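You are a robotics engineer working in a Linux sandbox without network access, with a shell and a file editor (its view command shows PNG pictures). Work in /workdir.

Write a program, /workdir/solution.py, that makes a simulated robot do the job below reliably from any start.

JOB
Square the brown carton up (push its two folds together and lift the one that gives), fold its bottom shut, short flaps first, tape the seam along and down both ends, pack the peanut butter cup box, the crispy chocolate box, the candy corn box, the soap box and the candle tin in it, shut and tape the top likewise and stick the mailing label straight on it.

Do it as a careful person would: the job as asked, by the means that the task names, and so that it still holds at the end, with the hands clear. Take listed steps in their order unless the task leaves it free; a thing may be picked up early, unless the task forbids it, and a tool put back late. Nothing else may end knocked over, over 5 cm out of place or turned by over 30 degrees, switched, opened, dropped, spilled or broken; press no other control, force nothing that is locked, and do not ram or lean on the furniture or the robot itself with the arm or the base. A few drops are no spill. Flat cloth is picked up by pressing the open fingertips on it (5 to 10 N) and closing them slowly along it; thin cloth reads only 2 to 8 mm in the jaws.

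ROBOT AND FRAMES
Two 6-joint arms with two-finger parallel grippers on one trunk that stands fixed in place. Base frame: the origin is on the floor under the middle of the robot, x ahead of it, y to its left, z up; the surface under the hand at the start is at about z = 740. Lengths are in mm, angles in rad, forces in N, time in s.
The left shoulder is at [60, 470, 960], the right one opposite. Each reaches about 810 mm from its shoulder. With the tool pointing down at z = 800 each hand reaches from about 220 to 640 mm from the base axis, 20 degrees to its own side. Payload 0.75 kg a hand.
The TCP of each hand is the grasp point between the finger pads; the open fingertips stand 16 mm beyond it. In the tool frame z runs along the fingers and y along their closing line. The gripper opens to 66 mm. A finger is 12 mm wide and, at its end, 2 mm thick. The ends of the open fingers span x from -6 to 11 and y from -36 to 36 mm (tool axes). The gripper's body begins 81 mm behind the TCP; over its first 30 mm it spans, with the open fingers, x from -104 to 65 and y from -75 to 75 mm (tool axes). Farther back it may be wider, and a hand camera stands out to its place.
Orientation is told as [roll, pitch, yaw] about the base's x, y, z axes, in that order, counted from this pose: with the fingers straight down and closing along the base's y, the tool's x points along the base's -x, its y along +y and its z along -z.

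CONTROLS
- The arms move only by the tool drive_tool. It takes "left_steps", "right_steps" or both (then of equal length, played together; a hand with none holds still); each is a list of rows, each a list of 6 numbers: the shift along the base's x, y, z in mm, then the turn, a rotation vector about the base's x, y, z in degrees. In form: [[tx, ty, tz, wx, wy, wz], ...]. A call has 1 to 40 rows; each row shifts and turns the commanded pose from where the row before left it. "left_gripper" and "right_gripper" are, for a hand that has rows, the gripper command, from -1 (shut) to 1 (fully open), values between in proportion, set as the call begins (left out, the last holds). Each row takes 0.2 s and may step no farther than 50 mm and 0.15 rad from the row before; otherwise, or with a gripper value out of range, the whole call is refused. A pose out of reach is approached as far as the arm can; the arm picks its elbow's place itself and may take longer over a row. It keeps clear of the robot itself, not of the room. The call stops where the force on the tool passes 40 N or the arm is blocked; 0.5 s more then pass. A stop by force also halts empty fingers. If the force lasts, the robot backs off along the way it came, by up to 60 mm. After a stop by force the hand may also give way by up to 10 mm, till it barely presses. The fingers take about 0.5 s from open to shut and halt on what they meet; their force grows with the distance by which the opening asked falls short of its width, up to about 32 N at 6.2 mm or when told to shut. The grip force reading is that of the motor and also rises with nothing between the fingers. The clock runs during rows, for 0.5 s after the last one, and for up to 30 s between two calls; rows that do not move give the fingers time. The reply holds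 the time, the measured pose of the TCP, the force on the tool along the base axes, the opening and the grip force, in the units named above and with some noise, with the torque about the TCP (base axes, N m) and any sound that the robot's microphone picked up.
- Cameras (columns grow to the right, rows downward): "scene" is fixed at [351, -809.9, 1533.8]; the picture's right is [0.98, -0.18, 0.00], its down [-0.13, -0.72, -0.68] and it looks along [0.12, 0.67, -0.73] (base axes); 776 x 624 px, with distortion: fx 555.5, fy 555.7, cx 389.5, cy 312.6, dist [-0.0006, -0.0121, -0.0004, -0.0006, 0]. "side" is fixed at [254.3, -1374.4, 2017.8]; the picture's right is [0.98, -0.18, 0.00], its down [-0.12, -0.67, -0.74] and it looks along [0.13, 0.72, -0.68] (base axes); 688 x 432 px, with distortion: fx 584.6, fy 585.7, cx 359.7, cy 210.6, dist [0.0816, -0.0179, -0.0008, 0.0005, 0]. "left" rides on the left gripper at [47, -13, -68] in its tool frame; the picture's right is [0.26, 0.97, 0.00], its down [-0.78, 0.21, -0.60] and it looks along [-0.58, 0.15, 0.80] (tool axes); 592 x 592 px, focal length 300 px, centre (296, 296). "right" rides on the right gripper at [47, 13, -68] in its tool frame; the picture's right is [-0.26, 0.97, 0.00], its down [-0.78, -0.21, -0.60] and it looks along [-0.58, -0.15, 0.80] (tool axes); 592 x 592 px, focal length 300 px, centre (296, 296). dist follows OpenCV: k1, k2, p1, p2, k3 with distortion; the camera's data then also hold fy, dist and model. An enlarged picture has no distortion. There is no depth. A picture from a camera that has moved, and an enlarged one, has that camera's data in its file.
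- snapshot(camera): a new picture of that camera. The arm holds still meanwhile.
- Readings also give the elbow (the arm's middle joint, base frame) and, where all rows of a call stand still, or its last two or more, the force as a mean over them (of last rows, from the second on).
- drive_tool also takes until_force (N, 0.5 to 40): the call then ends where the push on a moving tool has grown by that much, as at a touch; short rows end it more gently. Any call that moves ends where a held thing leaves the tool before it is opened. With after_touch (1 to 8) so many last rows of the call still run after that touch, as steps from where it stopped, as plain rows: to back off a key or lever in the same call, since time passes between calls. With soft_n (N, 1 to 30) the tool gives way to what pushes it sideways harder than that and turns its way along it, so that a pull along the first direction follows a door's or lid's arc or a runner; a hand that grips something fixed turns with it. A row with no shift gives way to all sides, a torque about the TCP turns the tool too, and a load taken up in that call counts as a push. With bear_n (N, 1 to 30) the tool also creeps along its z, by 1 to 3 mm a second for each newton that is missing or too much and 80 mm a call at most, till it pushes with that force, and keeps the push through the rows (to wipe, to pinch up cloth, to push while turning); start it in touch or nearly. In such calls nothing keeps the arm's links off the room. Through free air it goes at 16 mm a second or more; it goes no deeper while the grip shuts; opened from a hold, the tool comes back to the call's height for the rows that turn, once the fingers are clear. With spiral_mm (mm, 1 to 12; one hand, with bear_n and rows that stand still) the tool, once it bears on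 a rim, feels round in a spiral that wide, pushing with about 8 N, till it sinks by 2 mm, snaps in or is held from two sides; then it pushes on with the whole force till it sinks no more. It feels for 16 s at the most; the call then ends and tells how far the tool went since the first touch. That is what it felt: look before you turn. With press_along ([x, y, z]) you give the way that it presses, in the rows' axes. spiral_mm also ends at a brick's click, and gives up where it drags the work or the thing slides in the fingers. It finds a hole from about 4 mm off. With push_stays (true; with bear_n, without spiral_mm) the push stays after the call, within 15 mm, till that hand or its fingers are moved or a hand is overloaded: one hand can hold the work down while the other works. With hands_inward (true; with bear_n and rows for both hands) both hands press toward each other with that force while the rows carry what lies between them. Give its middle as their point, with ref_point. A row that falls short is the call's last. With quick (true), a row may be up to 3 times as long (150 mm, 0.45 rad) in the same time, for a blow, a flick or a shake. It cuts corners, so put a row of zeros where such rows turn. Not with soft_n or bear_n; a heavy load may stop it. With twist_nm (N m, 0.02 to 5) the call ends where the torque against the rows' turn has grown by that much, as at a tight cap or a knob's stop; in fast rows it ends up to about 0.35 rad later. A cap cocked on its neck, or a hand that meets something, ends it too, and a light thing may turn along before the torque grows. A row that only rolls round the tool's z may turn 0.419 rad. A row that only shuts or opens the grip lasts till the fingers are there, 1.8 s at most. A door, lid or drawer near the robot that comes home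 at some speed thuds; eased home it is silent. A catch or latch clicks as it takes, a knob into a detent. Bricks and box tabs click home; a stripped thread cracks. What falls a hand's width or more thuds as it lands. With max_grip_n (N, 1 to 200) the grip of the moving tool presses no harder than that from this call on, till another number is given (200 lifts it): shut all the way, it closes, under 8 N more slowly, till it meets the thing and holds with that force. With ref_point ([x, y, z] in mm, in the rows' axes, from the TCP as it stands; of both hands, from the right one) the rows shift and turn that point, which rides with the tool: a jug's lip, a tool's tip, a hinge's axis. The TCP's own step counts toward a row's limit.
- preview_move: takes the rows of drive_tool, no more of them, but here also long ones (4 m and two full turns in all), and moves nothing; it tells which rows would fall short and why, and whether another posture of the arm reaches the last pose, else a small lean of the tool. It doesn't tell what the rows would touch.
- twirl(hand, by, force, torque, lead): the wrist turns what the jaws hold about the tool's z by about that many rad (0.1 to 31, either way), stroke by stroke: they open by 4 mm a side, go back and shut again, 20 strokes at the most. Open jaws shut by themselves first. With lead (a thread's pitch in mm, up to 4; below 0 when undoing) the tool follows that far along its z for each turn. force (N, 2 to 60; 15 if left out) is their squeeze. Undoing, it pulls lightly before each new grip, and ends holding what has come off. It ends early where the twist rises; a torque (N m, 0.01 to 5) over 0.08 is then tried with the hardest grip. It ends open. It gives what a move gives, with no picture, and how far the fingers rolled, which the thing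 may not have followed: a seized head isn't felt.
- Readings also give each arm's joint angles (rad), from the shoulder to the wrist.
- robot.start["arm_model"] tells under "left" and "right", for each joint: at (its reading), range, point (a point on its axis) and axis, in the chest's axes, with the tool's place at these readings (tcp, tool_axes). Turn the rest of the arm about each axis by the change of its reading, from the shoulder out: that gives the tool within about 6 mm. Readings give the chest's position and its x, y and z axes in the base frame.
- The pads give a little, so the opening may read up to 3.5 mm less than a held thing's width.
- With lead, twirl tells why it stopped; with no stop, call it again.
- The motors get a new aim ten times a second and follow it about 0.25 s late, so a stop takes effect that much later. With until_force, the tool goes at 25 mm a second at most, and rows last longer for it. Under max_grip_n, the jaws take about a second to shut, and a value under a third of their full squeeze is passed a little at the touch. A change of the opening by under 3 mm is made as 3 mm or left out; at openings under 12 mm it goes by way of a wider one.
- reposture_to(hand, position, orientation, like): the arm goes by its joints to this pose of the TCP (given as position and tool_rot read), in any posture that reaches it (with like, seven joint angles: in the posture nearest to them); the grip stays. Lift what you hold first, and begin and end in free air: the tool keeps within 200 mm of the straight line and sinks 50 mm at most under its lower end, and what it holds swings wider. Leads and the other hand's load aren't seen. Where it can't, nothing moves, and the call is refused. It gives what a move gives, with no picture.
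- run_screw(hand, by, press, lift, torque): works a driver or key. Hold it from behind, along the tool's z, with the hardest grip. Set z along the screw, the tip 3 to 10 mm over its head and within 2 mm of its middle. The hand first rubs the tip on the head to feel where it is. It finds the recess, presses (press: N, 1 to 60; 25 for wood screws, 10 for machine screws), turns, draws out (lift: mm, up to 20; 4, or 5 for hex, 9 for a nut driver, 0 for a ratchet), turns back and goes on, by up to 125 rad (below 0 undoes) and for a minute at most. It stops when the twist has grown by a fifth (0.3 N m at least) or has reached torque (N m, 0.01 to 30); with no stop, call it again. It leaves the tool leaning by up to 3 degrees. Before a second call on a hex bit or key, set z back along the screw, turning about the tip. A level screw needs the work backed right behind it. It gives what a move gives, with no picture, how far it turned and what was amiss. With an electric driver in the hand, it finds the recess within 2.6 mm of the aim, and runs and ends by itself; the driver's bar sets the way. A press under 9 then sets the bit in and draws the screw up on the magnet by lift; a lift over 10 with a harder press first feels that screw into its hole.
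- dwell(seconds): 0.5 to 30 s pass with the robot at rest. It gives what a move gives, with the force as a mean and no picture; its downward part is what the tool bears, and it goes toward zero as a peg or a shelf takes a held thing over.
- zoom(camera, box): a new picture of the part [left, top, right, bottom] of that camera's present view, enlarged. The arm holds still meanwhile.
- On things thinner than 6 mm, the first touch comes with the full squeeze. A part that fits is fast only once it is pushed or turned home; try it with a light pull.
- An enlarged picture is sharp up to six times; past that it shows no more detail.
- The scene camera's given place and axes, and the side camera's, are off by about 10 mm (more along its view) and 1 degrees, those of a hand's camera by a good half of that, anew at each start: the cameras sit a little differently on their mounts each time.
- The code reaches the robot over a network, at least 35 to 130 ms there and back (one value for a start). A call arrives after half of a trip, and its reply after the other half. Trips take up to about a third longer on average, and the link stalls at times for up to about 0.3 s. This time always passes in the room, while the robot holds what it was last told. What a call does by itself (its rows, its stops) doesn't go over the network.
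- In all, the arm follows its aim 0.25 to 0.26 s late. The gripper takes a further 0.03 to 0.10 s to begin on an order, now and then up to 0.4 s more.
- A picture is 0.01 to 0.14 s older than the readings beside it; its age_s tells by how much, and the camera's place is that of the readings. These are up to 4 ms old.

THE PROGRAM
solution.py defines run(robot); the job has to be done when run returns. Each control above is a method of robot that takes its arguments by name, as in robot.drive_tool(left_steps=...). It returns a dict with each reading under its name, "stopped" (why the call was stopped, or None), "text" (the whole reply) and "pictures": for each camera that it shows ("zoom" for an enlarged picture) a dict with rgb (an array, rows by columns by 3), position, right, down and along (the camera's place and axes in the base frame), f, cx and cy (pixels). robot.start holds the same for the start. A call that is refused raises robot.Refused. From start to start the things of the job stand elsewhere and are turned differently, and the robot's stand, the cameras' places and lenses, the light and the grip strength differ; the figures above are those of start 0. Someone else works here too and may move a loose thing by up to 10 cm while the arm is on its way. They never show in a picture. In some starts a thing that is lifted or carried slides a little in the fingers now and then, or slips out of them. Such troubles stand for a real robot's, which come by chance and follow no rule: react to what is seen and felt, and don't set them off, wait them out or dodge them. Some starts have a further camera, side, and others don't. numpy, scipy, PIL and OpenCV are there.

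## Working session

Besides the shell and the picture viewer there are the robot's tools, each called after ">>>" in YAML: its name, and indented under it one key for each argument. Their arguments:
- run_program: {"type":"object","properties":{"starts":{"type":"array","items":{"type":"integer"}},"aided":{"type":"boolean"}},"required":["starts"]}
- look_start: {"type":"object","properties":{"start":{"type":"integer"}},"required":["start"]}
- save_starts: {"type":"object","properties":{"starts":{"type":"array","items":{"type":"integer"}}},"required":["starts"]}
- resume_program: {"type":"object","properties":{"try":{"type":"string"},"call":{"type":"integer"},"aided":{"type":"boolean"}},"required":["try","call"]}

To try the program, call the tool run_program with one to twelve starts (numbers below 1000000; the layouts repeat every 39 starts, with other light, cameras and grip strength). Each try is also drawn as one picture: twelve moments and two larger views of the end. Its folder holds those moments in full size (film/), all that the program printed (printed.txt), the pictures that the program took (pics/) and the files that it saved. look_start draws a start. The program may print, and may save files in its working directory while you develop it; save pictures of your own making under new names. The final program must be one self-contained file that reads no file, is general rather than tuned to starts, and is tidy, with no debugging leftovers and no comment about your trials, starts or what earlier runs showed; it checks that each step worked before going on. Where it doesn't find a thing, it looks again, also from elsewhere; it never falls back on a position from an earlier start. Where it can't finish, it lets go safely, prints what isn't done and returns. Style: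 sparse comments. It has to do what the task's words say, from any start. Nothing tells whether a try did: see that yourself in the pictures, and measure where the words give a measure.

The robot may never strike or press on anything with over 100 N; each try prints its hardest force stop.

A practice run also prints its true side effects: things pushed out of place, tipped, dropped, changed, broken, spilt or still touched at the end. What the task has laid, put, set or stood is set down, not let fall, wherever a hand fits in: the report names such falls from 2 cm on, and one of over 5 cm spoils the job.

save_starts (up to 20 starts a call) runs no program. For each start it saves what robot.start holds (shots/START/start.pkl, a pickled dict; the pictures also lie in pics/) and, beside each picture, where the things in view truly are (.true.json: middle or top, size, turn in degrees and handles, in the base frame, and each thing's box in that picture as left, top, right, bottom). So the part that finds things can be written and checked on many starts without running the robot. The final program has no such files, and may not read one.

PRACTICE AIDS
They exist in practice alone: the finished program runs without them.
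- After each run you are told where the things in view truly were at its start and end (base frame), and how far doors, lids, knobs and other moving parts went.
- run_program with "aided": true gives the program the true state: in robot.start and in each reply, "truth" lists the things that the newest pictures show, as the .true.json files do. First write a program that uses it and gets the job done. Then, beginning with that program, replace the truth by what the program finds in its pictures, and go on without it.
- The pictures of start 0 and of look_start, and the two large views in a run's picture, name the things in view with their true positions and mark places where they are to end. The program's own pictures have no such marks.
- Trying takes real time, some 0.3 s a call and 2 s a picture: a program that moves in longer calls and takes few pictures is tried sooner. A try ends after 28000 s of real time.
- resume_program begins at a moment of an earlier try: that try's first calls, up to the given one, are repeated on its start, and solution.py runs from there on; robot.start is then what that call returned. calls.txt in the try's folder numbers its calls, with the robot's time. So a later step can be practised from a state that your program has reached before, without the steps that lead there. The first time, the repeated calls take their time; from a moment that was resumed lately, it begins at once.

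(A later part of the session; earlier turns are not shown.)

View /workdir/runs/003_start0/pics/001_zoom.png

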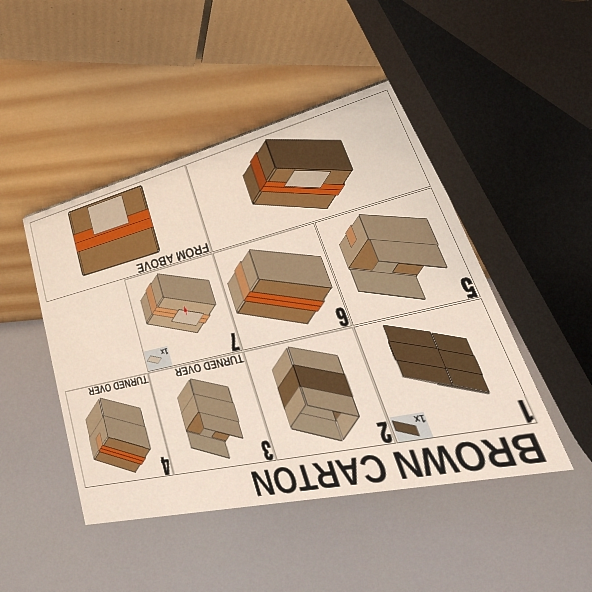

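View /workdir/runs/003_start0/pics/002_zoom.png

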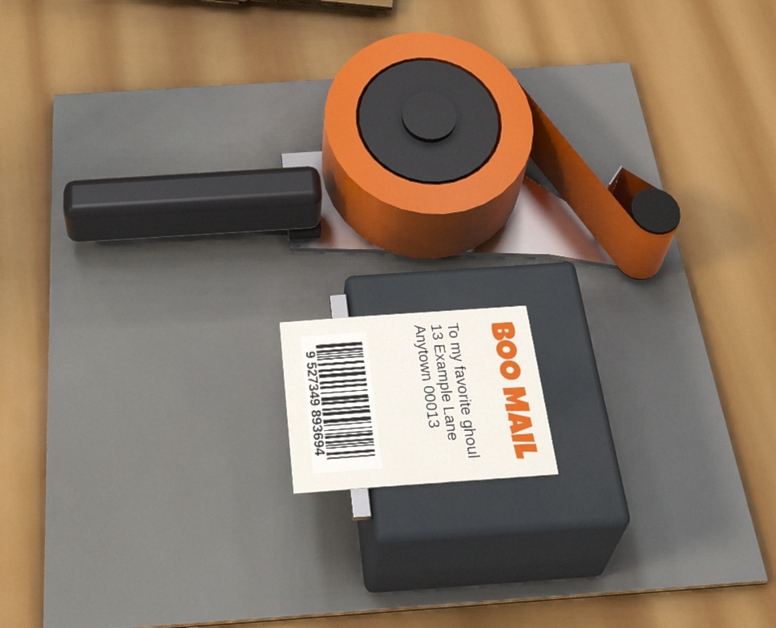

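View /workdir/runs/003_start0/pics/004_right.png

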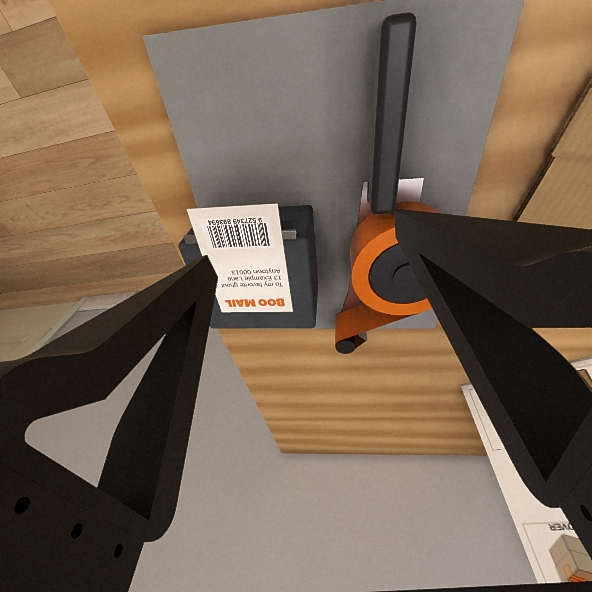

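View /workdir/runs/003_start0/film.png

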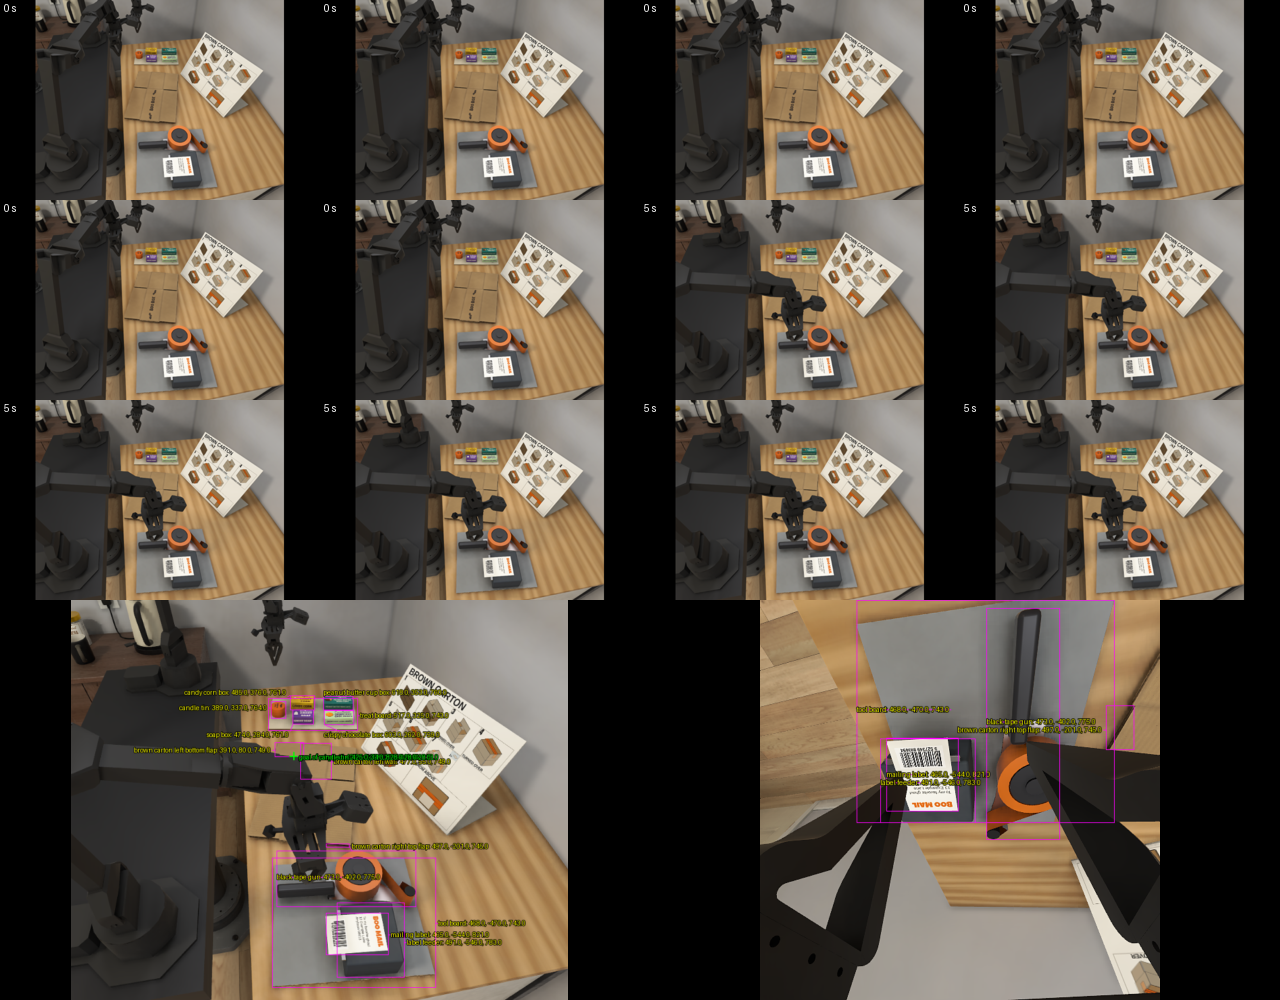

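```bash
cd /workdir; cat > solution.py <<'E'
import numpy as np, os, sys
def run(robot):
    print(os.getcwd(), os.listdir('.'))
    z=robot.zoom(camera='right',box=[255,345,365,440])
    z=robot.zoom(camera='right',box=[340,310,490,430])
    z=robot.zoom(camera='right',box=[265,410,400,510])
    z=robot.zoom(camera='right',box=[380,390,510,490])
    z=robot.zoom(camera='scene',box=[440,400,560,495])
    r=robot.drive_tool(right_steps=[[11,-15,-9,0,0,0]]*20)
    r=robot.snapshot(camera='right')
    r=robot.drive_tool(right_steps=[[4,2,0,0,0,0]]*10)
    r=robot.snapshot(camera='right')
    z=robot.zoom(camera='right',box=[150,50,400,300])
E
```

```text
(no output)
```

>>> run_program:
  starts: [0]

```text
start 0: the program ran to its end; ended at 8 s after 10 calls; force stops 0; side effects: none; picture: runs/004_start0/film.png
truly, at the start (base frame, mm): brown carton middle [468.0, 21.0, 742.0], turned -106.0 degrees; peanut butter cup box middle [618.0, 353.0, 760.0], turned -10.0 degrees; brown carton inside top [425.0, 34.0, 828.0], turned -106.0 degrees; crispy chocolate box middle [603.0, 262.0, 759.0], turned -8.0 degrees; candy corn box middle [485.0, 376.0, 761.0], turned -13.0 degrees; soap box middle [474.0, 284.0, 761.0], turned -10.0 degrees; candle tin middle [389.0, 337.0, 764.0], turned -100.0 degrees; mailing label middle [465.0, -544.0, 821.0], turned -96.0 degrees; treat board middle [517.0, 325.0, 743.0], turned -100.0 degrees; brown carton back bottom flap middle [330.0, -115.0, 752.0], turned to 0.0 degrees (shut 90.0, open 0.0); brown carton left bottom flap middle [391.0, 80.0, 749.0], turned to 0.0 degrees (shut 90.0, open 0.0); brown carton right bottom flap middle [324.0, -150.0, 745.0], turned to -0.0 degrees (shut 90.0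, open 0.0); brown carton front bottom flap middle [378.0, 48.0, 742.0], turned to 0.0 degrees (shut 90.0, open 0.0); brown carton back wall middle [420.0, -142.0, 752.0], turned to 178.0 degrees (shut 90.0, open 0.0); brown carton left wall middle [477.0, 55.0, 749.0], turned to 2.0 degrees (shut 90.0, open 0.0); brown carton right wall middle [410.0, -176.0, 745.0], turned to 2.0 degrees (shut 90.0, open 0.0)
truly, at the end (base frame, mm): brown carton middle [468.0, 21.0, 742.0], turned -106.0 degrees; peanut butter cup box middle [618.0, 353.0, 760.0], turned -10.0 degrees; brown carton inside top [425.0, 34.0, 828.0], turned -106.0 degrees; crispy chocolate box middle [603.0, 262.0, 759.0], turned -8.0 degrees; candy corn box middle [485.0, 376.0, 761.0], turned -13.0 degrees; soap box middle [474.0, 284.0, 761.0], turned -10.0 degrees; candle tin middle [389.0, 337.0, 764.0], turned -100.0 degrees; mailing label middle [465.0, -544.0, 821.0], turned -96.0 degrees; black tape gun middle [473.0, -402.0, 775.0], turned -6.0 degrees; brown carton right top flap middle [497.0, -201.0, 745.0], turned to -0.0 degrees (shut 90.0, open 0.0); tool board middle [468.0, -470.0, 743.0], turned -96.0 degrees; brown carton back top flap middle [510.0, -168.0, 752.0], turned to 0.0 degrees (shut 90.0, open 0.0); label feeder middle [491.0, -546.0, 783.0], turned -96.0 degrees; brown carton right wall middle [410.0, -176.0, 745.0], turned to 2.0 degrees (shut 90.0, open 0.0); brown carton back wall middle [420.0, -142.0, 752.0], turned to 178.0 degrees (shut 90.0, open 0.0); treat board middle [517.0, 325.0, 743.0], turned -100.0 degrees
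truly, parts that move: brown carton back bottom flap turns from 90 (shut) to 0 (open) degrees: 0 at the start, 0 to 0 on the way, 0 at the end; brown carton left bottom flap turns from 90 (shut) to 0 (open) degrees: 0 at the start, 0 to 0 on the way, 0 at the end; brown carton right bottom flap turns from 90 (shut) to 0 (open) degrees: -0 at the start, -0 to -0 on the way, -0 at the end; brown carton front bottom flap turns from 90 (shut) to 0 (open) degrees: 0 at the start, 0 to 0 on the way, 0 at the end; brown carton back wall turns from 90 (shut) to 0 (open) degrees: 178 at the start, 178 to 178 on the way, 178 at the end; brown carton left wall turns from 90 (shut) to 0 (open) degrees: 2 at the start, 2 to 2 on the way, 2 at the end; brown carton right wall turns from 90 (shut) to 0 (open) degrees: 2 at the start, 2 to 2 on the way, 2 at the end; brown carton right top flap turns from 90 (shut) to 0 (open) degrees: -0 at the start, -0 to -0 on the way, -0 at the end
/workdir/runs/004_start0 ['.link', 'solution.py', 'printed.txt', 'pics']
```

```bash
cd /workdir; cat > mont.py <<'E'
import sys,cv2,numpy as np,glob,os
# usage: mont.py out cols width files...
out,cols,w=sys.argv[1],int(sys.argv[2]),int(sys.argv[3])
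ims=[]
for f in sys.argv[4:]:
    rot=False
    if f.endswith('@'): rot=True;f=f[:-1]
    im=cv2.imread(f)
    if rot: im=im[::-1,::-1].copy()
    im=cv2.resize(im,(w,int(im.shape[0]*w/im.shape[1])),interpolation=cv2.INTER_AREA)
    cv2.putText(im,os.path.basename(f)[:-4],(3,14),0,0.5,(0,255,0),1)
    ims.append(im)
h=max(i.shape[0] for i in ims)
ims=[np.pad(i,((0,h-i.shape[0]),(0,0),(0,0))) for i in ims]
while len(ims)%cols: ims.append(ims[0]*0)
cv2.imwrite(out,np.vstack([np.hstack(ims[i:i+cols]) for i in range(0,len(ims),cols)]))
E
P=runs/004_start0/pics; ls $P | grep png | tr '\n' ' '; python3 mont.py v/a.png 2 592 $P/001_zoom.png@ $P/002_zoom.png@ $P/003_zoom.png@ $P/004_zoom.png@;  python3 mont.py v/b.png 2 592 $P/005_zoom.png $P/007_right.png $P/009_right.png $P/010_zoom.png
```

```text
000_left.png 000_right.png 000_scene.png 000_side.png 001_zoom.png 002_zoom.png 003_zoom.png 004_zoom.png 005_zoom.png 008_right.png 010_right.png 011_zoom.png [ WARN:0@0.031] global loadsave.cpp:275 findDecoder imread_('runs/004_start0/pics/007_right.png'): can't open/read file: check file path/integrity
Traceback (most recent call last):
  File "/workdir/mont.py", line 10, in <module>
    im=cv2.resize(im,(w,int(im.shape[0]*w/im.shape[1])),interpolation=cv2.INTER_AREA)
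                            ^^^^^^^^
AttributeError: 'NoneType' object has no attribute 'shape'
```

View /workdir/v/a.png

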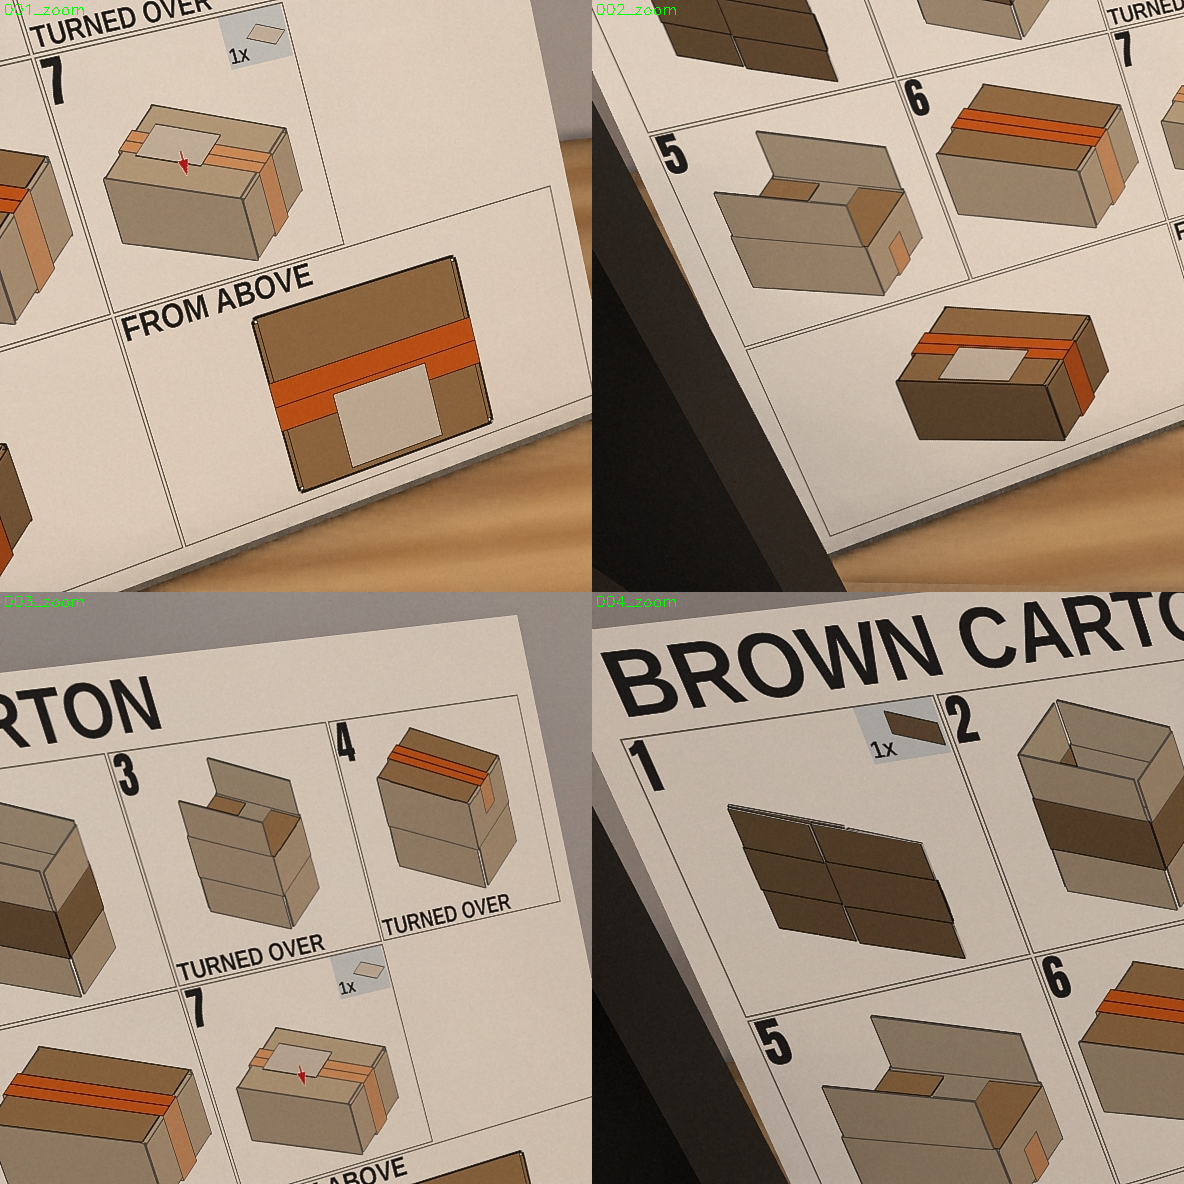

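View /workdir/v/b.png

```text
The path /workdir/v/b.png does not exist. Please provide a valid path.
```

```bash
cd /workdir; P=runs/004_start0/pics; python3 mont.py v/b.png 2 592 $P/005_zoom.png $P/008_right.png $P/010_right.png $P/011_zoom.png; cat runs/004_start0/calls.txt
```

```text
1 0.1 s zoom
2 0.2 s zoom
3 0.4 s zoom
4 0.5 s zoom
5 0.6 s zoom
6 5.2 s drive_tool
7 5.4 s snapshot
8 8.0 s drive_tool
9 8.1 s snapshot
10 8.2 s zoom
```

View /workdir/v/b.png

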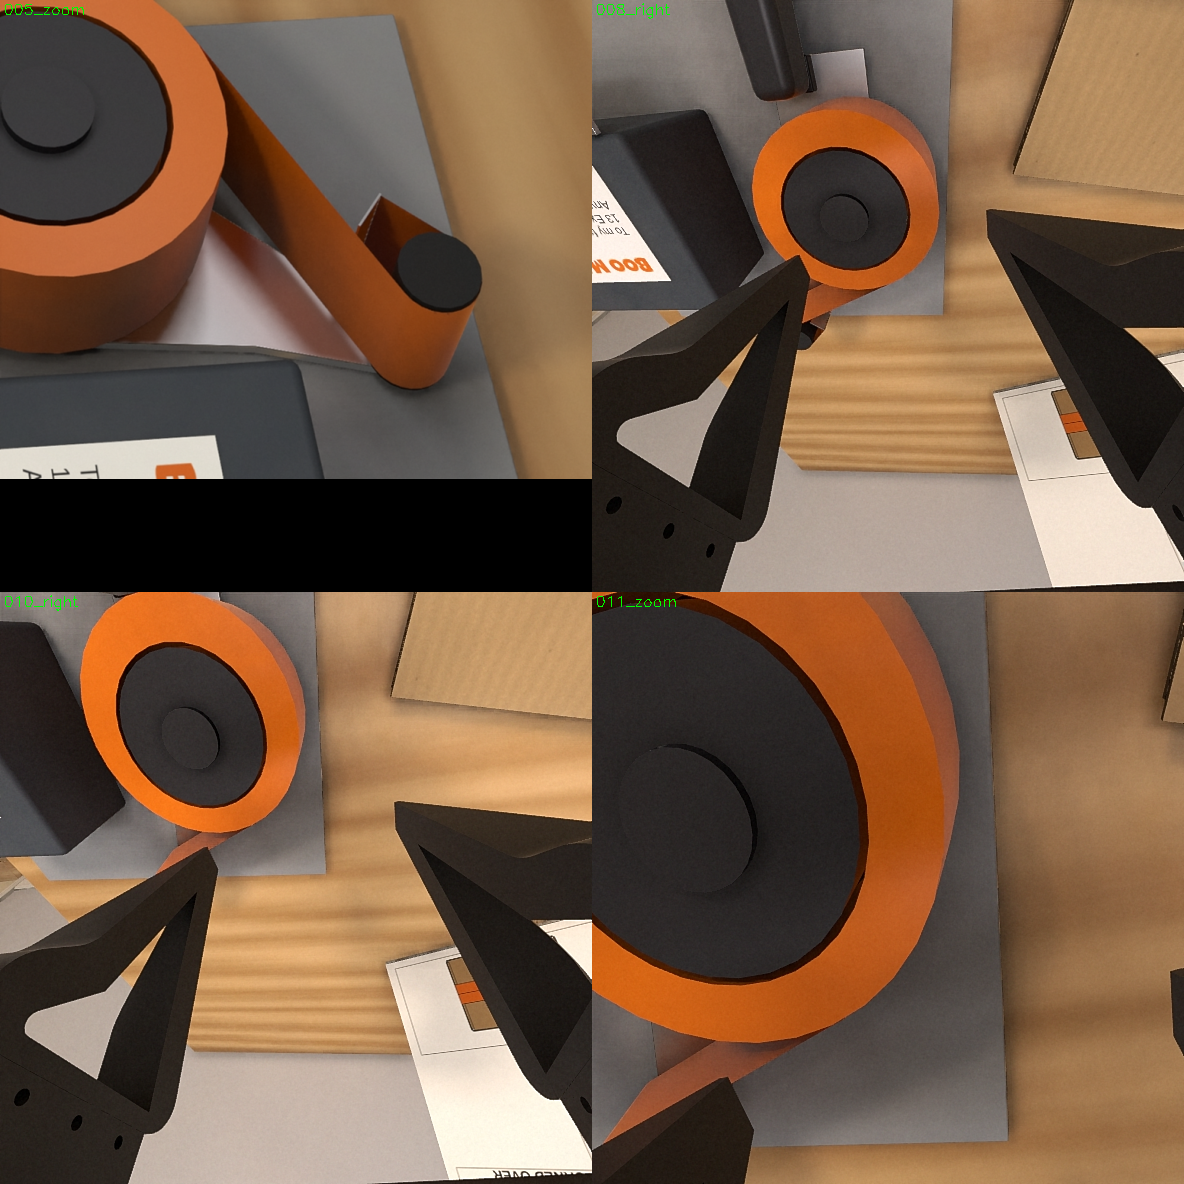

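```bash
mkdir -p /workdir/dev; cd /workdir; cat > dev/kin.py <<'E'
import numpy as np
from scipy.spatial.transform import Rotation as Rot

R0 = np.diag([-1.0, 1.0, -1.0])
X, Y, Z = np.eye(3)
SHOULDER = {'left': np.array([60.0, 470.0, 960.0]), 'right': np.array([60.0, -470.0, 960.0])}
LO = np.array([-3.054, -1.815, 0.035, -3.054, -1.833, -3.054])
HI = np.array([3.054, 1.222, 3.107, 3.054, 2.199, 3.054])

def vec(*a): return np.array(a, float)
def unit(v): return np.asarray(v, float) / np.linalg.norm(v)
def rot(axis, deg): return Rot.from_rotvec(unit(axis) * np.radians(deg)).as_matrix()
def rotv(v): return Rot.from_rotvec(v).as_matrix()
def logr(R): return Rot.from_matrix(R).as_rotvec()
def from_rpy(rpy): return Rot.from_euler('xyz', rpy).as_matrix() @ R0
def to_rpy(R): return Rot.from_matrix(R @ R0.T).as_euler('xyz')
def aim(z, y=None, x=None):
    z = unit(z)
    if y is not None:
        y = unit(np.asarray(y, float) - z * np.dot(y, z)); x = np.cross(y, z)
    else:
        x = unit(np.asarray(x, float) - z * np.dot(x, z)); y = np.cross(z, x)
    return np.column_stack([x, y, z])
def Rz(a): c, s = np.cos(a), np.sin(a); return np.array([[c, -s, 0], [s, c, 0], [0, 0, 1.]])
def Ry(a): c, s = np.cos(a), np.sin(a); return np.array([[c, 0, s], [0, 1., 0], [-s, 0, c]])
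def Rx(a): c, s = np.cos(a), np.sin(a); return np.array([[1., 0, 0], [0, c, -s], [0, s, c]])
SIGN = {'right': np.array([1, 1, 1, 1, 1, 1.]), 'left': np.array([-1, 1, 1, -1, 1, -1.])}
def chain(hand, q):
    q = np.asarray(q, float) * SIGN[hand]
    s = SHOULDER[hand]
    A = Rz(q[0]); B = A @ Ry(q[1]); e = s + B @ vec(60, 0, 300)
    C = B @ Ry(q[2]); w = e + C @ vec(0, 0, 300)
    D = C @ Rz(q[3]); E = D @ Ry(q[4]); F = E @ Rz(q[5])
    axes = np.array([Z, A[:, 1], A[:, 1], C[:, 2], D[:, 1], E[:, 2]]) * SIGN[hand][:, None]
    return w + 200 * F[:, 2], F, np.array([s, s, e, w, w, w]), axes
def fk(hand, q): return chain(hand, q)[:2]
def ik(hand, p, R, near=None):
    w = np.asarray(p) - 200 * R[:, 2] - SHOULDER[hand]
    q1 = np.arctan2(w[1], w[0]); r = np.hypot(w[0], w[1]); d = np.hypot(r, w[2])
    L1, L2, off = np.hypot(60, 300), 300., np.arctan2(60, 300)
    if d > L1 + L2 - 0.5 or d < 60: return None
    a = np.arccos((L1**2 + d*d - L2**2) / (2*L1*d)); b = np.arccos((L2**2 + d*d - L1**2) / (2*L2*d))
    t = np.arctan2(r, w[2]); q2 = t - a - off; q3 = t + b - q2
    M = (Rz(q1) @ Ry(q2 + q3)).T @ R
    out = []
    for sg in (1, -1):
        q5 = sg * np.arccos(np.clip(M[2, 2], -1, 1))
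        q = vec(q1, q2, q3, np.arctan2(sg*M[1, 2], sg*M[0, 2]), q5, np.arctan2(sg*M[2, 1], -sg*M[2, 0])) * SIGN[hand]
        out.append(q)
    if near is None: return out[0]
    for q in out:
        for j in (3, 5): q[j] += 2*np.pi*np.round((near[j]-q[j])/2/np.pi)
    return min(out, key=lambda q: np.abs(q - near).sum())
def margin(q): return -1 if q is None else float(min((q - LO).min(), (HI - q).min()))
E
cat > /tmp/a.py <<'E'
import sys; sys.path.insert(0,'/workdir/dev')
from kin import *
import pickle
np.set_printoptions(precision=3,suppress=True)
for s in [0,22,33]:
  d=pickle.load(open(f'/workdir/shots/{s}/start.pkl','rb'))
  for h in ['left','right']:
    m=d['arm_model'][h]; q=np.delete(m['at'],2)
    p,R,pts,ax=chain(h,q)
    print(h,q,p-vec(0,0,960)-m['tcp'],np.abs(R.T-m['tool_axes']).max(),np.abs(R-m['tool_axes']).max(),np.abs(ax-np.delete(m['axis'],2,0)).max(1), np.abs(from_rpy(d[h+'_tool_rot'])-R).max(), ik(h,p,R)-q)
E
python3 /tmp/a.py
```

```text
left [ 0.42   0.069  1.763 -0.002  1.325  0.418] [ 0.363 -0.153 -0.243] 0.0008053014059545508 0.026205301405954548 [0. 0. 0. 0. 0. 0.] 0.0015055894038809563 [ 0.  0. -0. -0.  0. -0.]
right [1.075 0.417 0.983 0.004 1.758 1.069] [ 0.182  0.355 -0.444] 0.0008283225232214361 0.022390802467610323 [0. 0. 0. 0. 0. 0.] 0.0015685246168377198 [ 0. -0.  0. -0. -0.  0.]
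left [ 0.046 -0.181  1.977 -0.001  1.359  0.043] [ 0.35  -0.057 -0.255] 0.0009515762790033239 0.023441840115605666 [0. 0. 0. 0. 0. 0.] 0.002148218854474797 [-0. -0. -0.  0.  0. -0.]
right [-0.252  0.09   1.848 -0.002  1.235 -0.252] [ 0.347 -0.095 -0.33 ] 0.000856110949132168 0.06017937465655798 [0. 0. 0. 0. 0. 0.] 0.0004842493970337279 [ 0. -0. -0. -0.  0.  0.]
left [0.303 0.035 1.518 0.001 1.6   0.301] [ 0.335 -0.204 -0.26 ] 0.0009475922584951963 0.020347592258495195 [0. 0. 0. 0. 0. 0.] 0.00035218590951355787 [-0. -0. -0. -0.  0.  0.]
right [-0.344  0.087  1.844  0.     1.238 -0.342] [ 0.358 -0.151 -0.338] 0.0008601487547739938 0.05185262808736007 [0. 0. 0. 0. 0. 0.] 0.00035865669802764844 [ 0. -0. -0. -0.  0.  0.]
```

```bash
cd /workdir; cat > solution.py <<'E'
import sys; sys.path.insert(0,'/workdir/dev')
from kin import *
import time
np.set_printoptions(precision=1,suppress=True,linewidth=200)
def run(robot):
    c=np.array(robot.start['right_position']); f=open('log.txt','w')
    def d(rows,**k):
        nonlocal c
        t=time.time()
        r=robot.drive_tool(right_steps=rows,**k); c=c+np.sum(rows,0)[:3]
        print(len(rows),rows[0],k,'t',r['time'],'err',np.array(r['right_position'])-c,'z',r['right_position'][2],np.degrees(r['right_tool_rot']),r['right_force'],r['right_opening'],r['stopped'],round(time.time()-t,2),file=f,flush=True)
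        return r
    d([[5,-10,-5,0,0,0]]*10)
    for i in range(3): d([[0]*6])
    for i in range(6): d([[0,0,-2,0,0,0]])
    for i in range(6): d([[0,0,2,0,0,0]])
    d([[0,0,-20,0,0,0]]*5)
    d([[0]*6]*5)
    d([[0,0,20,0,0,0]]*5)
    d([[0]*6]*5)
    d([[0,40,0,0,0,0]]*2)
    d([[0,-40,0,0,0,0]]*2)
    d([[20,0,0,0,0,0]]*2)
    d([[-20,0,0,0,0,0]]*2)
    d([[0]*6],right_gripper=-1)
    d([[0,0,-20,0,0,0]]*11)
    r=d([[0,0,-5,0,0,0]]*12,until_force=6)
    print(r['text'],file=f)
    for i in range(3): d([[0]*6]*3)
    d([[0,0,-3,0,0,0]])
    d([[0,0,-3,0,0,0]])
    d([[0,0,-3,0,0,0]])
    d([[0,0,-3,0,0,0]])
    d([[0,0,-3,0,0,0]])
    d([[0,0,10,0,0,0]]*5)
    r=robot.preview_move(right_steps=[[300,300,0,0,0,0]])
    print(r,file=f)
E
cat > last.sh <<'E'
#!/bin/bash
ls -d /workdir/runs/* | sort -t/ -k4 -n | tail -${1:-1} | head -1
E
chmod +x last.sh
```

```text
(no output)
```

>>> run_program:
  starts: [24]

```text
start 24: the program ran to its end; ended at 37 s after 37 calls; force stops 1, the hardest at 45 N; side effects: none; picture: runs/005_start24/film.png
truly, at the start (base frame, mm): brown carton middle [439.0, 75.0, 742.0], turned -90.0 degrees; peanut butter cup box middle [592.0, 317.0, 760.0], turned -72.0 degrees; brown carton inside top [394.0, 75.0, 828.0], turned -90.0 degrees; crispy chocolate box middle [504.0, 288.0, 759.0], turned -70.0 degrees; candy corn box middle [550.0, 445.0, 761.0], turned -75.0 degrees; soap box middle [463.0, 412.0, 761.0], turned -72.0 degrees; candle tin middle [471.0, 512.0, 764.0], turned -162.0 degrees; mailing label middle [464.0, -469.0, 821.0], turned -90.0 degrees; brown carton back bottom flap middle [345.0, -95.0, 752.0], turned to 0.0 degrees (shut 90.0, open 0.0); brown carton front bottom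 flap middle [345.0, 75.0, 742.0], turned to 0.0 degrees (shut 90.0, open 0.0); brown carton back wall middle [439.0, -95.0, 752.0], turned to 178.0 degrees (shut 90.0, open 0.0); brown carton left bottom flap middle [349.0, 110.0, 749.0], turned to 0.0 degrees (shut 90.0, open 0.0); brown carton left wall middle [439.0, 110.0, 749.0], turned to 2.0 degrees (shut 90.0, open 0.0); brown carton back top flap middle [533.0, -95.0, 752.0], turned to 0.0 degrees (shut 90.0, open 0.0); brown carton front top flap middle [533.0, 75.0, 742.0], turned to 0.0 degrees (shut 90.0, open 0.0); brown carton right top flap middle [529.0, -130.0, 745.0], turned to -0.0 degrees (shut 90.0, open 0.0)
truly, at the end (base frame, mm): brown carton middle [447.0, 81.0, 742.0], turned -91.0 degrees; peanut butter cup box middle [592.0, 317.0, 760.0], turned -72.0 degrees; brown carton inside top [403.0, 82.0, 828.0], turned -91.0 degrees; crispy chocolate box middle [504.0, 288.0, 759.0], turned -70.0 degrees; candy corn box middle [550.0, 445.0, 761.0], turned -75.0 degrees; soap box middle [463.0, 412.0, 761.0], turned -72.0 degrees; candle tin middle [471.0, 512.0, 764.0], turned -162.0 degrees; mailing label middle [464.0, -469.0, 821.0], turned -90.0 degrees; brown carton back wall middle [444.0, -89.0, 752.0], turned to 178.0 degrees (shut 90.0, open 0.0); brown carton back bottom flap middle [351.0, -87.0, 752.0], turned to -0.0 degrees (shut 90.0, open 0.0); brown carton right top flap middle [534.0, -125.0, 745.0], turned to 0.2 degrees (shut 90.0, open 0.0); brown carton back top flap middle [538.0, -90.0, 752.0], turned to 0.0 degrees (shut 90.0, open 0.0); brown carton front bottom flap middle [354.0, 83.0, 742.0], turned to 0.0 degrees (shut 90.0, open 0.0); black tape gun middle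 [458.0, -326.0, 775.0], turned 0.0 degrees; brown carton left wall middle [448.0, 116.0, 749.0], turned to 2.0 degrees (shut 90.0, open 0.0); brown carton left bottom flap middle [358.0, 118.0, 749.0], turned to -0.0 degrees (shut 90.0, open 0.0)
truly, parts that move: brown carton back bottom flap turns from 90 (shut) to 0 (open) degrees: 0 at the start, 0 to 0 on the way, -0 at the end; brown carton front bottom flap turns from 90 (shut) to 0 (open) degrees: 0 at the start, 0 to 0 on the way, 0 at the end; brown carton back wall turns from 90 (shut) to 0 (open) degrees: 178 at the start, 178 to 178 on the way, 178 at the end; brown carton left bottom flap turns from 90 (shut) to 0 (open) degrees: 0 at the start, 0 to 0 on the way, -0 at the end; brown carton left wall turns from 90 (shut) to 0 (open) degrees: 2 at the start, 2 to 2 on the way, 2 at the end; brown carton back top flap turns from 90 (shut) to 0 (open) degrees: 0 at the start, 0 to 0 on the way, 0 at the end; brown carton front top flap turns from 90 (shut) to 0 (open) degrees: 0 at the start, 0 to 0.1 on the way, 0.1 at the end; brown carton right top flap turns from 90 (shut) to 0 (open) degrees: -0 at the start, -0 to 0.2 on the way, 0.2 at the end
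```

```bash
cd /workdir; cut -c1-700 $(./last.sh)/log.txt
```

```text
10 [5, -10, -5, 0, 0, 0] {} t 2.6 err [-2.5 -0.6 -5.7] z 898.7 [-1.5  1.   0.2] [5.6, 5.1, -0.2] 66.0 None 0.84
1 [0, 0, 0, 0, 0, 0] {} t 3.3 err [-2.4 -0.6 -5.6] z 898.8 [-1.4  1.   0.3] [5.2, 5.4, 0.0] 66.0 None 0.29
1 [0, 0, 0, 0, 0, 0] {} t 4.1 err [-2.5 -0.6 -5.5] z 898.9 [-1.4  0.9  0.3] [4.1, 4.4, 0.4] 66.0 None 0.28
1 [0, 0, 0, 0, 0, 0] {} t 4.8 err [-2.5 -0.7 -5.5] z 898.9 [-1.4  0.9  0.3] [4.0, 5.2, -0.4] 66.0 None 0.26
1 [0, 0, -2, 0, 0, 0] {} t 5.5 err [-2.2 -0.4 -4. ] z 898.4 [-1.3  0.8  0.3] [4.3, 4.2, 0.7] 66.0 None 0.27
1 [0, 0, -2, 0, 0, 0] {} t 6.3 err [-1.8  0.2 -2.4] z 898.0 [-1.1  0.7  0.3] [4.0, 4.1, 0.1] 66.0 None 0.53
1 [0, 0, -2, 0, 0, 0] {} t 7.0 err [-2.1 -0.4 -1.7] z 896.7 [-1.1  0.7  0.3] [3.4, 3.8, 0.3] 66.0 None 0.27
1 [0, 0, -2, 0, 0, 0] {} t 7.8 err [-1.8  0.  -0.2] z 896.2 [-1.   0.5  0.3] [3.7, 3.4, 0.6] 66.0 None 0.28
1 [0, 0, -2, 0, 0, 0] {} t 8.5 err [-1.6  0.5  1.8] z 896.2 [-0.9  0.4  0.3] [4.3, 3.6, 0.3] 66.0 None 0.25
1 [0, 0, -2, 0, 0, 0] {} t 9.2 err [-1.4  0.4  2.8] z 895.2 [-0.8  0.4  0.3] [3.0, 1.9, 1.1] 66.0 None 0.24
1 [0, 0, 2, 0, 0, 0] {} t 10.0 err [-1.5  0.2  0.4] z 894.8 [-0.8  0.4  0.3] [3.0, 2.6, 0.4] 66.0 None 0.25
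1 [0, 0, 2, 0, 0, 0] {} t 10.7 err [-1.8 -0.1 -1.6] z 894.8 [-0.9  0.5  0.3] [0.8, 2.3, -0.1] 66.0 None 0.24
1 [0, 0, 2, 0, 0, 0] {} t 11.4 err [-2.8 -1.2 -3.6] z 894.8 [-1.2  0.7  0.3] [-0.2, -1.5, -0.8] 66.0 None 0.47
1 [0, 0, 2, 0, 0, 0] {} t 12.2 err [-3.4 -1.7 -5.4] z 895.0 [-1.3  0.9  0.3] [0.4, -0.7, -1.9] 66.0 None 0.24
1 [0, 0, 2, 0, 0, 0] {} t 12.9 err [-4.  -2.3 -7.2] z 895.2 [-1.5  1.1  0.3] [-1.7, -0.4, -2.6] 66.0 None 0.25
1 [0, 0, 2, 0, 0, 0] {} t 13.7 err [-4.  -2.4 -8. ] z 896.4 [-1.6  1.1  0.3] [-0.8, -0.6, -2.7] 66.0 None 0.25
5 [0, 0, -20, 0, 0, 0] {} t 15.2 err [-1.3  1.3  9.8] z 814.2 [-0.2 -0.1  0.4] [1.3, 1.5, 2.1] 66.0 None 0.51
5 [0, 0, 0, 0, 0, 0] {} t 16.8 err [-1.4  1.2  8.6] z 813.0 [-0.2 -0.2  0.4] [1.3, 1.9, 1.9] 66.0 None 0.46
5 [0, 0, 20, 0, 0, 0] {} t 18.3 err [ -4.3  -3.  -11.6] z 892.8 [-1.8  1.3  0.4] [0.0, -0.1, -2.8] 66.0 None 0.72
5 [0, 0, 0, 0, 0, 0] {} t 19.8 err [ -4.3  -3.1 -10.5] z 893.9 [-1.8  1.4  0.4] [-0.1, 0.6, -1.7] 66.0 None 0.42
2 [0, 40, 0, 0, 0, 0] {} t 20.8 err [-3.7 -2.2  1.6] z 906.0 [-0.9  0.4  0.8] [-4.2, -6.3, -0.7] 66.0 None 0.32
2 [0, -40, 0, 0, 0, 0] {} t 21.7 err [ 0.6 -0.9 -4.8] z 899.6 [-1.5  1.1  0.1] [4.4, 4.6, -0.7] 66.0 None 0.3
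2 [20, 0, 0, 0, 0, 0] {} t 22.6 err [-1.9 -2.3  3.8] z 908.2 [-0.7  0.4  0.2] [-5.1, -4.9, -0.8] 66.0 None 0.3
2 [-20, 0, 0, 0, 0, 0] {} t 23.6 err [-0.7 -0.5 -5.6] z 898.8 [-1.5  1.2  0.6] [5.5, 5.7, -0.5] 66.0 None 0.61
1 [0, 0, 0, 0, 0, 0] {'right_gripper': -1} t 24.7 err [-1.1 -1.2 -6.1] z 898.3 [-1.4  1.1  0.5] [2.5, 2.7, -1.9] 0.0 None 0.36
11 [0, 0, -20, 0, 0, 0] {} t 27.5 err [ 4.8  6.8 82.3] z 766.7 [ 1.7 -1.1  0.4] [1.5, 2.1, 5.2] 0.7 stopped in row 11 (right hand): the force on the tool passed its limit at 45 N (the readings are from after the stop); the commanded pose is now the measured one 1.07
12 [0, 0, -5, 0, 0, 0] {'until_force': 6} t 28.6 err [  5.1   7.1 142.4] z 766.8 [ 1.6 -1.6  0.7] [1.2, 0.4, 2.7] 0.3 stopped in row 3 (right hand): the force on the tool changed by as much as was asked; the commanded pose now lies on the row's line, as far along as the tool got 0.61
time: 28.6
left_position: [328.9, 326.6, 1072.7]
left_tool_rot: [0.003, 0.012, 0.002]
left_force: [-0.7, -0.5, 0.9]
left_ft_torque: [0.0, -0.04, 0.01]
left_opening: 66.0
left_grip_force: 0.2
left_joint angles: [0.489, -0.173, 0.0, 1.721, 0.002, 1.606, 0.489]
left_elbow: [66.0, 466.9, 1265.9]
right_position: [406.5, -100.8, 766.8]
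right_tool_rot: [0.028, -0.028, 0.012]
right_force: [1.2, 0.4, 2.7]
right_ft_torque: [0.13, -0.09, -0.01]
right_opening: 0.3
right_grip_force: 0.6
right_joint angles: [0.817, 0.764, 0.0, 1.405, 0.0, 0.934, 0.803]
right_elbow: [231.9, -287.1, 1135.2]
right joints allow a turn about the tool's z of: [2.269, -3.84]
chest position: [0.1, 0.1, 960.1]
chest axes: [[1.0, 0.0, 0.0], [0.0, 1.0, 0.0], [0.0, 0.0, 1.0]]
stops so far: 1, the hardest at 45 N
stopped in row 3 (right hand): the force on the tool changed by as much as was asked; the commanded pose now lies on the row's line, as far along as the tool got
3 [0, 0, 0, 0, 0, 0] {} t 29.8 err [  5.    6.8 142.5] z 766.9 [ 1.5 -1.5  0.7] [2.3, 2.6, 0.8] 0.0 None 0.8
3 [0, 0, 0, 0, 0, 0] {} t 30.9 err [  4.9   6.7 142.5] z 766.9 [ 1.5 -1.5  0.7] [2.4, 3.0, -0.3] 0.0 None 0.51
3 [0, 0, 0, 0, 0, 0] {} t 32.1 err [  4.8   6.6 142.4] z 766.8 [ 1.5 -1.5  0.8] [3.3, 3.1, 1.2] 0.0 None 0.5
1 [0, 0, -3, 0, 0, 0] {} t 32.8 err [  4.7   6.6 145.4] z 766.8 [ 1.5 -1.5  0.8] [2.2, 2.4, 2.8] 0.0 None 0.37
1 [0, 0, -3, 0, 0, 0] {} t 33.5 err [  4.8   6.6 148.3] z 766.7 [ 1.6 -1.6  0.8] [0.4, -0.1, 7.6] 0.0 None 0.38
1 [0, 0, -3, 0, 0, 0] {} t 34.3 err [  5.3   7.2 151.2] z 766.6 [ 1.7 -1.7  0.8] [-0.7, -0.3, 10.0] 0.0 None 0.42
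1 [0, 0, -3, 0, 0, 0] {} t 35.0 err [  5.3   7.2 154.2] z 766.6 [ 1.7 -1.7  0.8] [-3.1, -3.7, 13.0] 0.0 None 0.64
1 [0, 0, -3, 0, 0, 0] {} t 35.8 err [  5.5   7.4 157.2] z 766.6 [ 1.8 -1.8  0.8] [-3.9, -5.2, 16.6] 0.0 None 0.38
5 [0, 0, 10, 0, 0, 0] {} t 37.3 err [ -0.4   1.2 129.7] z 789.1 [ 0.1 -0.2  0.8] [0.4, -0.1, -2.9] 0.0 None 0.63
{'stopped': None, 'text': 'right hand would fall short: row 1 (row 1: joint 2 at its end (1 is at the shoulder); short by 320.0 mm and 0.0 rad; no clear posture reaches the last pose from here)', 'right hand would fall short': 'row 1 (row 1: joint 2 at its end (1 is at the shoulder); short by 320.0 mm and 0.0 rad; no clear posture reaches the last pose from here)', 'pictures': {}}
```

```bash
cd /workdir
cat > dev/bot.py <<'E'
import sys, time, pickle, os
import numpy as np, cv2
from kin import *
np.set_printoptions(precision=1, suppress=True, linewidth=220)
HANDS = ('left', 'right')
LOG = open('log.txt', 'a')
def log(*a): print(*a, file=LOG, flush=True)

class Bot:
    def __init__(s, robot):
        s.robot = robot; s.r = robot.start; s.n = 0
        s.cmd = {h: s.pose(h) for h in HANDS}
        s.data = []
    def pose(s, h): return np.array(s.r[h + '_position']), from_rpy(s.r[h + '_tool_rot'])
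    def q(s, h): return np.delete(np.array(s.r[h + '_joint angles']), 2)
    def send(s, paths, **kw):
        args = {}
        for h, path in paths.items():
            rows = []; p0, R0_ = s.cmd[h]
            for p, R in path:
                rows.append([float(v) for v in np.r_[p - p0, np.degrees(logr(R @ R0_.T))]]); p0, R0_ = p, R
            args[h + '_steps'] = rows
        s.r = s.robot.drive_tool(**args, **kw); s.n += 1
        for h, path in paths.items():
            s.cmd[h] = path[-1]
            s.data.append((h, [ik(h, p, R, s.q(h)) for p, R in path], s.q(h), s.r[h + '_force'], s.r[h + '_ft_torque']))
        if s.r['stopped']: log('STOP', s.r['stopped'])
        return s.r
    def go(s, speed=30, turn=0.1, **tg):
        kw = {k: tg.pop(k) for k in list(tg) if k not in HANDS}
        n = 1
        for h, (p, R) in tg.items():
            n = max(n, np.linalg.norm(p - s.cmd[h][0]) / speed, np.linalg.norm(logr(R @ s.cmd[h][1].T)) / turn)
        n = int(np.ceil(n))
        paths = {h: [(s.cmd[h][0] + (p - s.cmd[h][0]) * t, rotv(logr(R @ s.cmd[h][1].T) * t) @ s.cmd[h][1]) for t in np.arange(1, n + 1) / n] for h, (p, R) in tg.items()}
        for i in range(0, n, 40): s.send({h: v[i:i + 40] for h, v in paths.items()}, **kw)
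E
cat > solution.py <<'E'
import sys; sys.path.insert(0,'/workdir/dev')
from bot import *
def run(robot):
    b=Bot(robot); rng=np.random.default_rng(0)
    # gripper shape
    Rl=aim(vec(0.3,-1,-0.5),x=-Z)
    b.go(left=(vec(400,130,1050),Rl),right=(vec(400,-130,960),R0))
    robot.snapshot(camera='left')
    b.go(right=(vec(400,-130,960),rot(Z,90)@R0),right_gripper=-1)
    robot.snapshot(camera='left')
    b.go(right=(vec(400,-130,960),rot(Z,0)@R0))
    robot.snapshot(camera='left')
    b.go(left=(vec(400,300,1000),R0),right=(vec(400,-300,1000),R0),right_gripper=1)
    recs=[]
    for i in range(70):
        tg={}
        for h,sg in (('left',1),('right',-1)):
            while 1:
                if i%3==2:
                    p=b.cmd[h][0]+rng.normal(size=3)*10; R=rotv(rng.normal(size=3)*0.05)@b.cmd[h][1]
                else:
                    p=vec(rng.uniform(330,520),sg*rng.uniform(170,420),rng.uniform(920,1080))
                    R=rotv(rng.normal(size=3)*0.35)@R0
                q=ik(h,p,R,b.q(h))
                if margin(q)>0.2 and q[4]>0.4 and q[2]>0.5: break
            tg[h]=(p,R)
        b.go(speed=rng.choice([8,20,40]),turn=rng.choice([0.05,0.12]),**tg)
        if i%3==0:
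            for h in HANDS:
                r=robot.snapshot(camera=h); recs.append((h,r))
    pickle.dump(b.data,open('data.pkl','wb'))
    pickle.dump(recs,open('recs.pkl','wb'))
E
```

```text
(no output)
```

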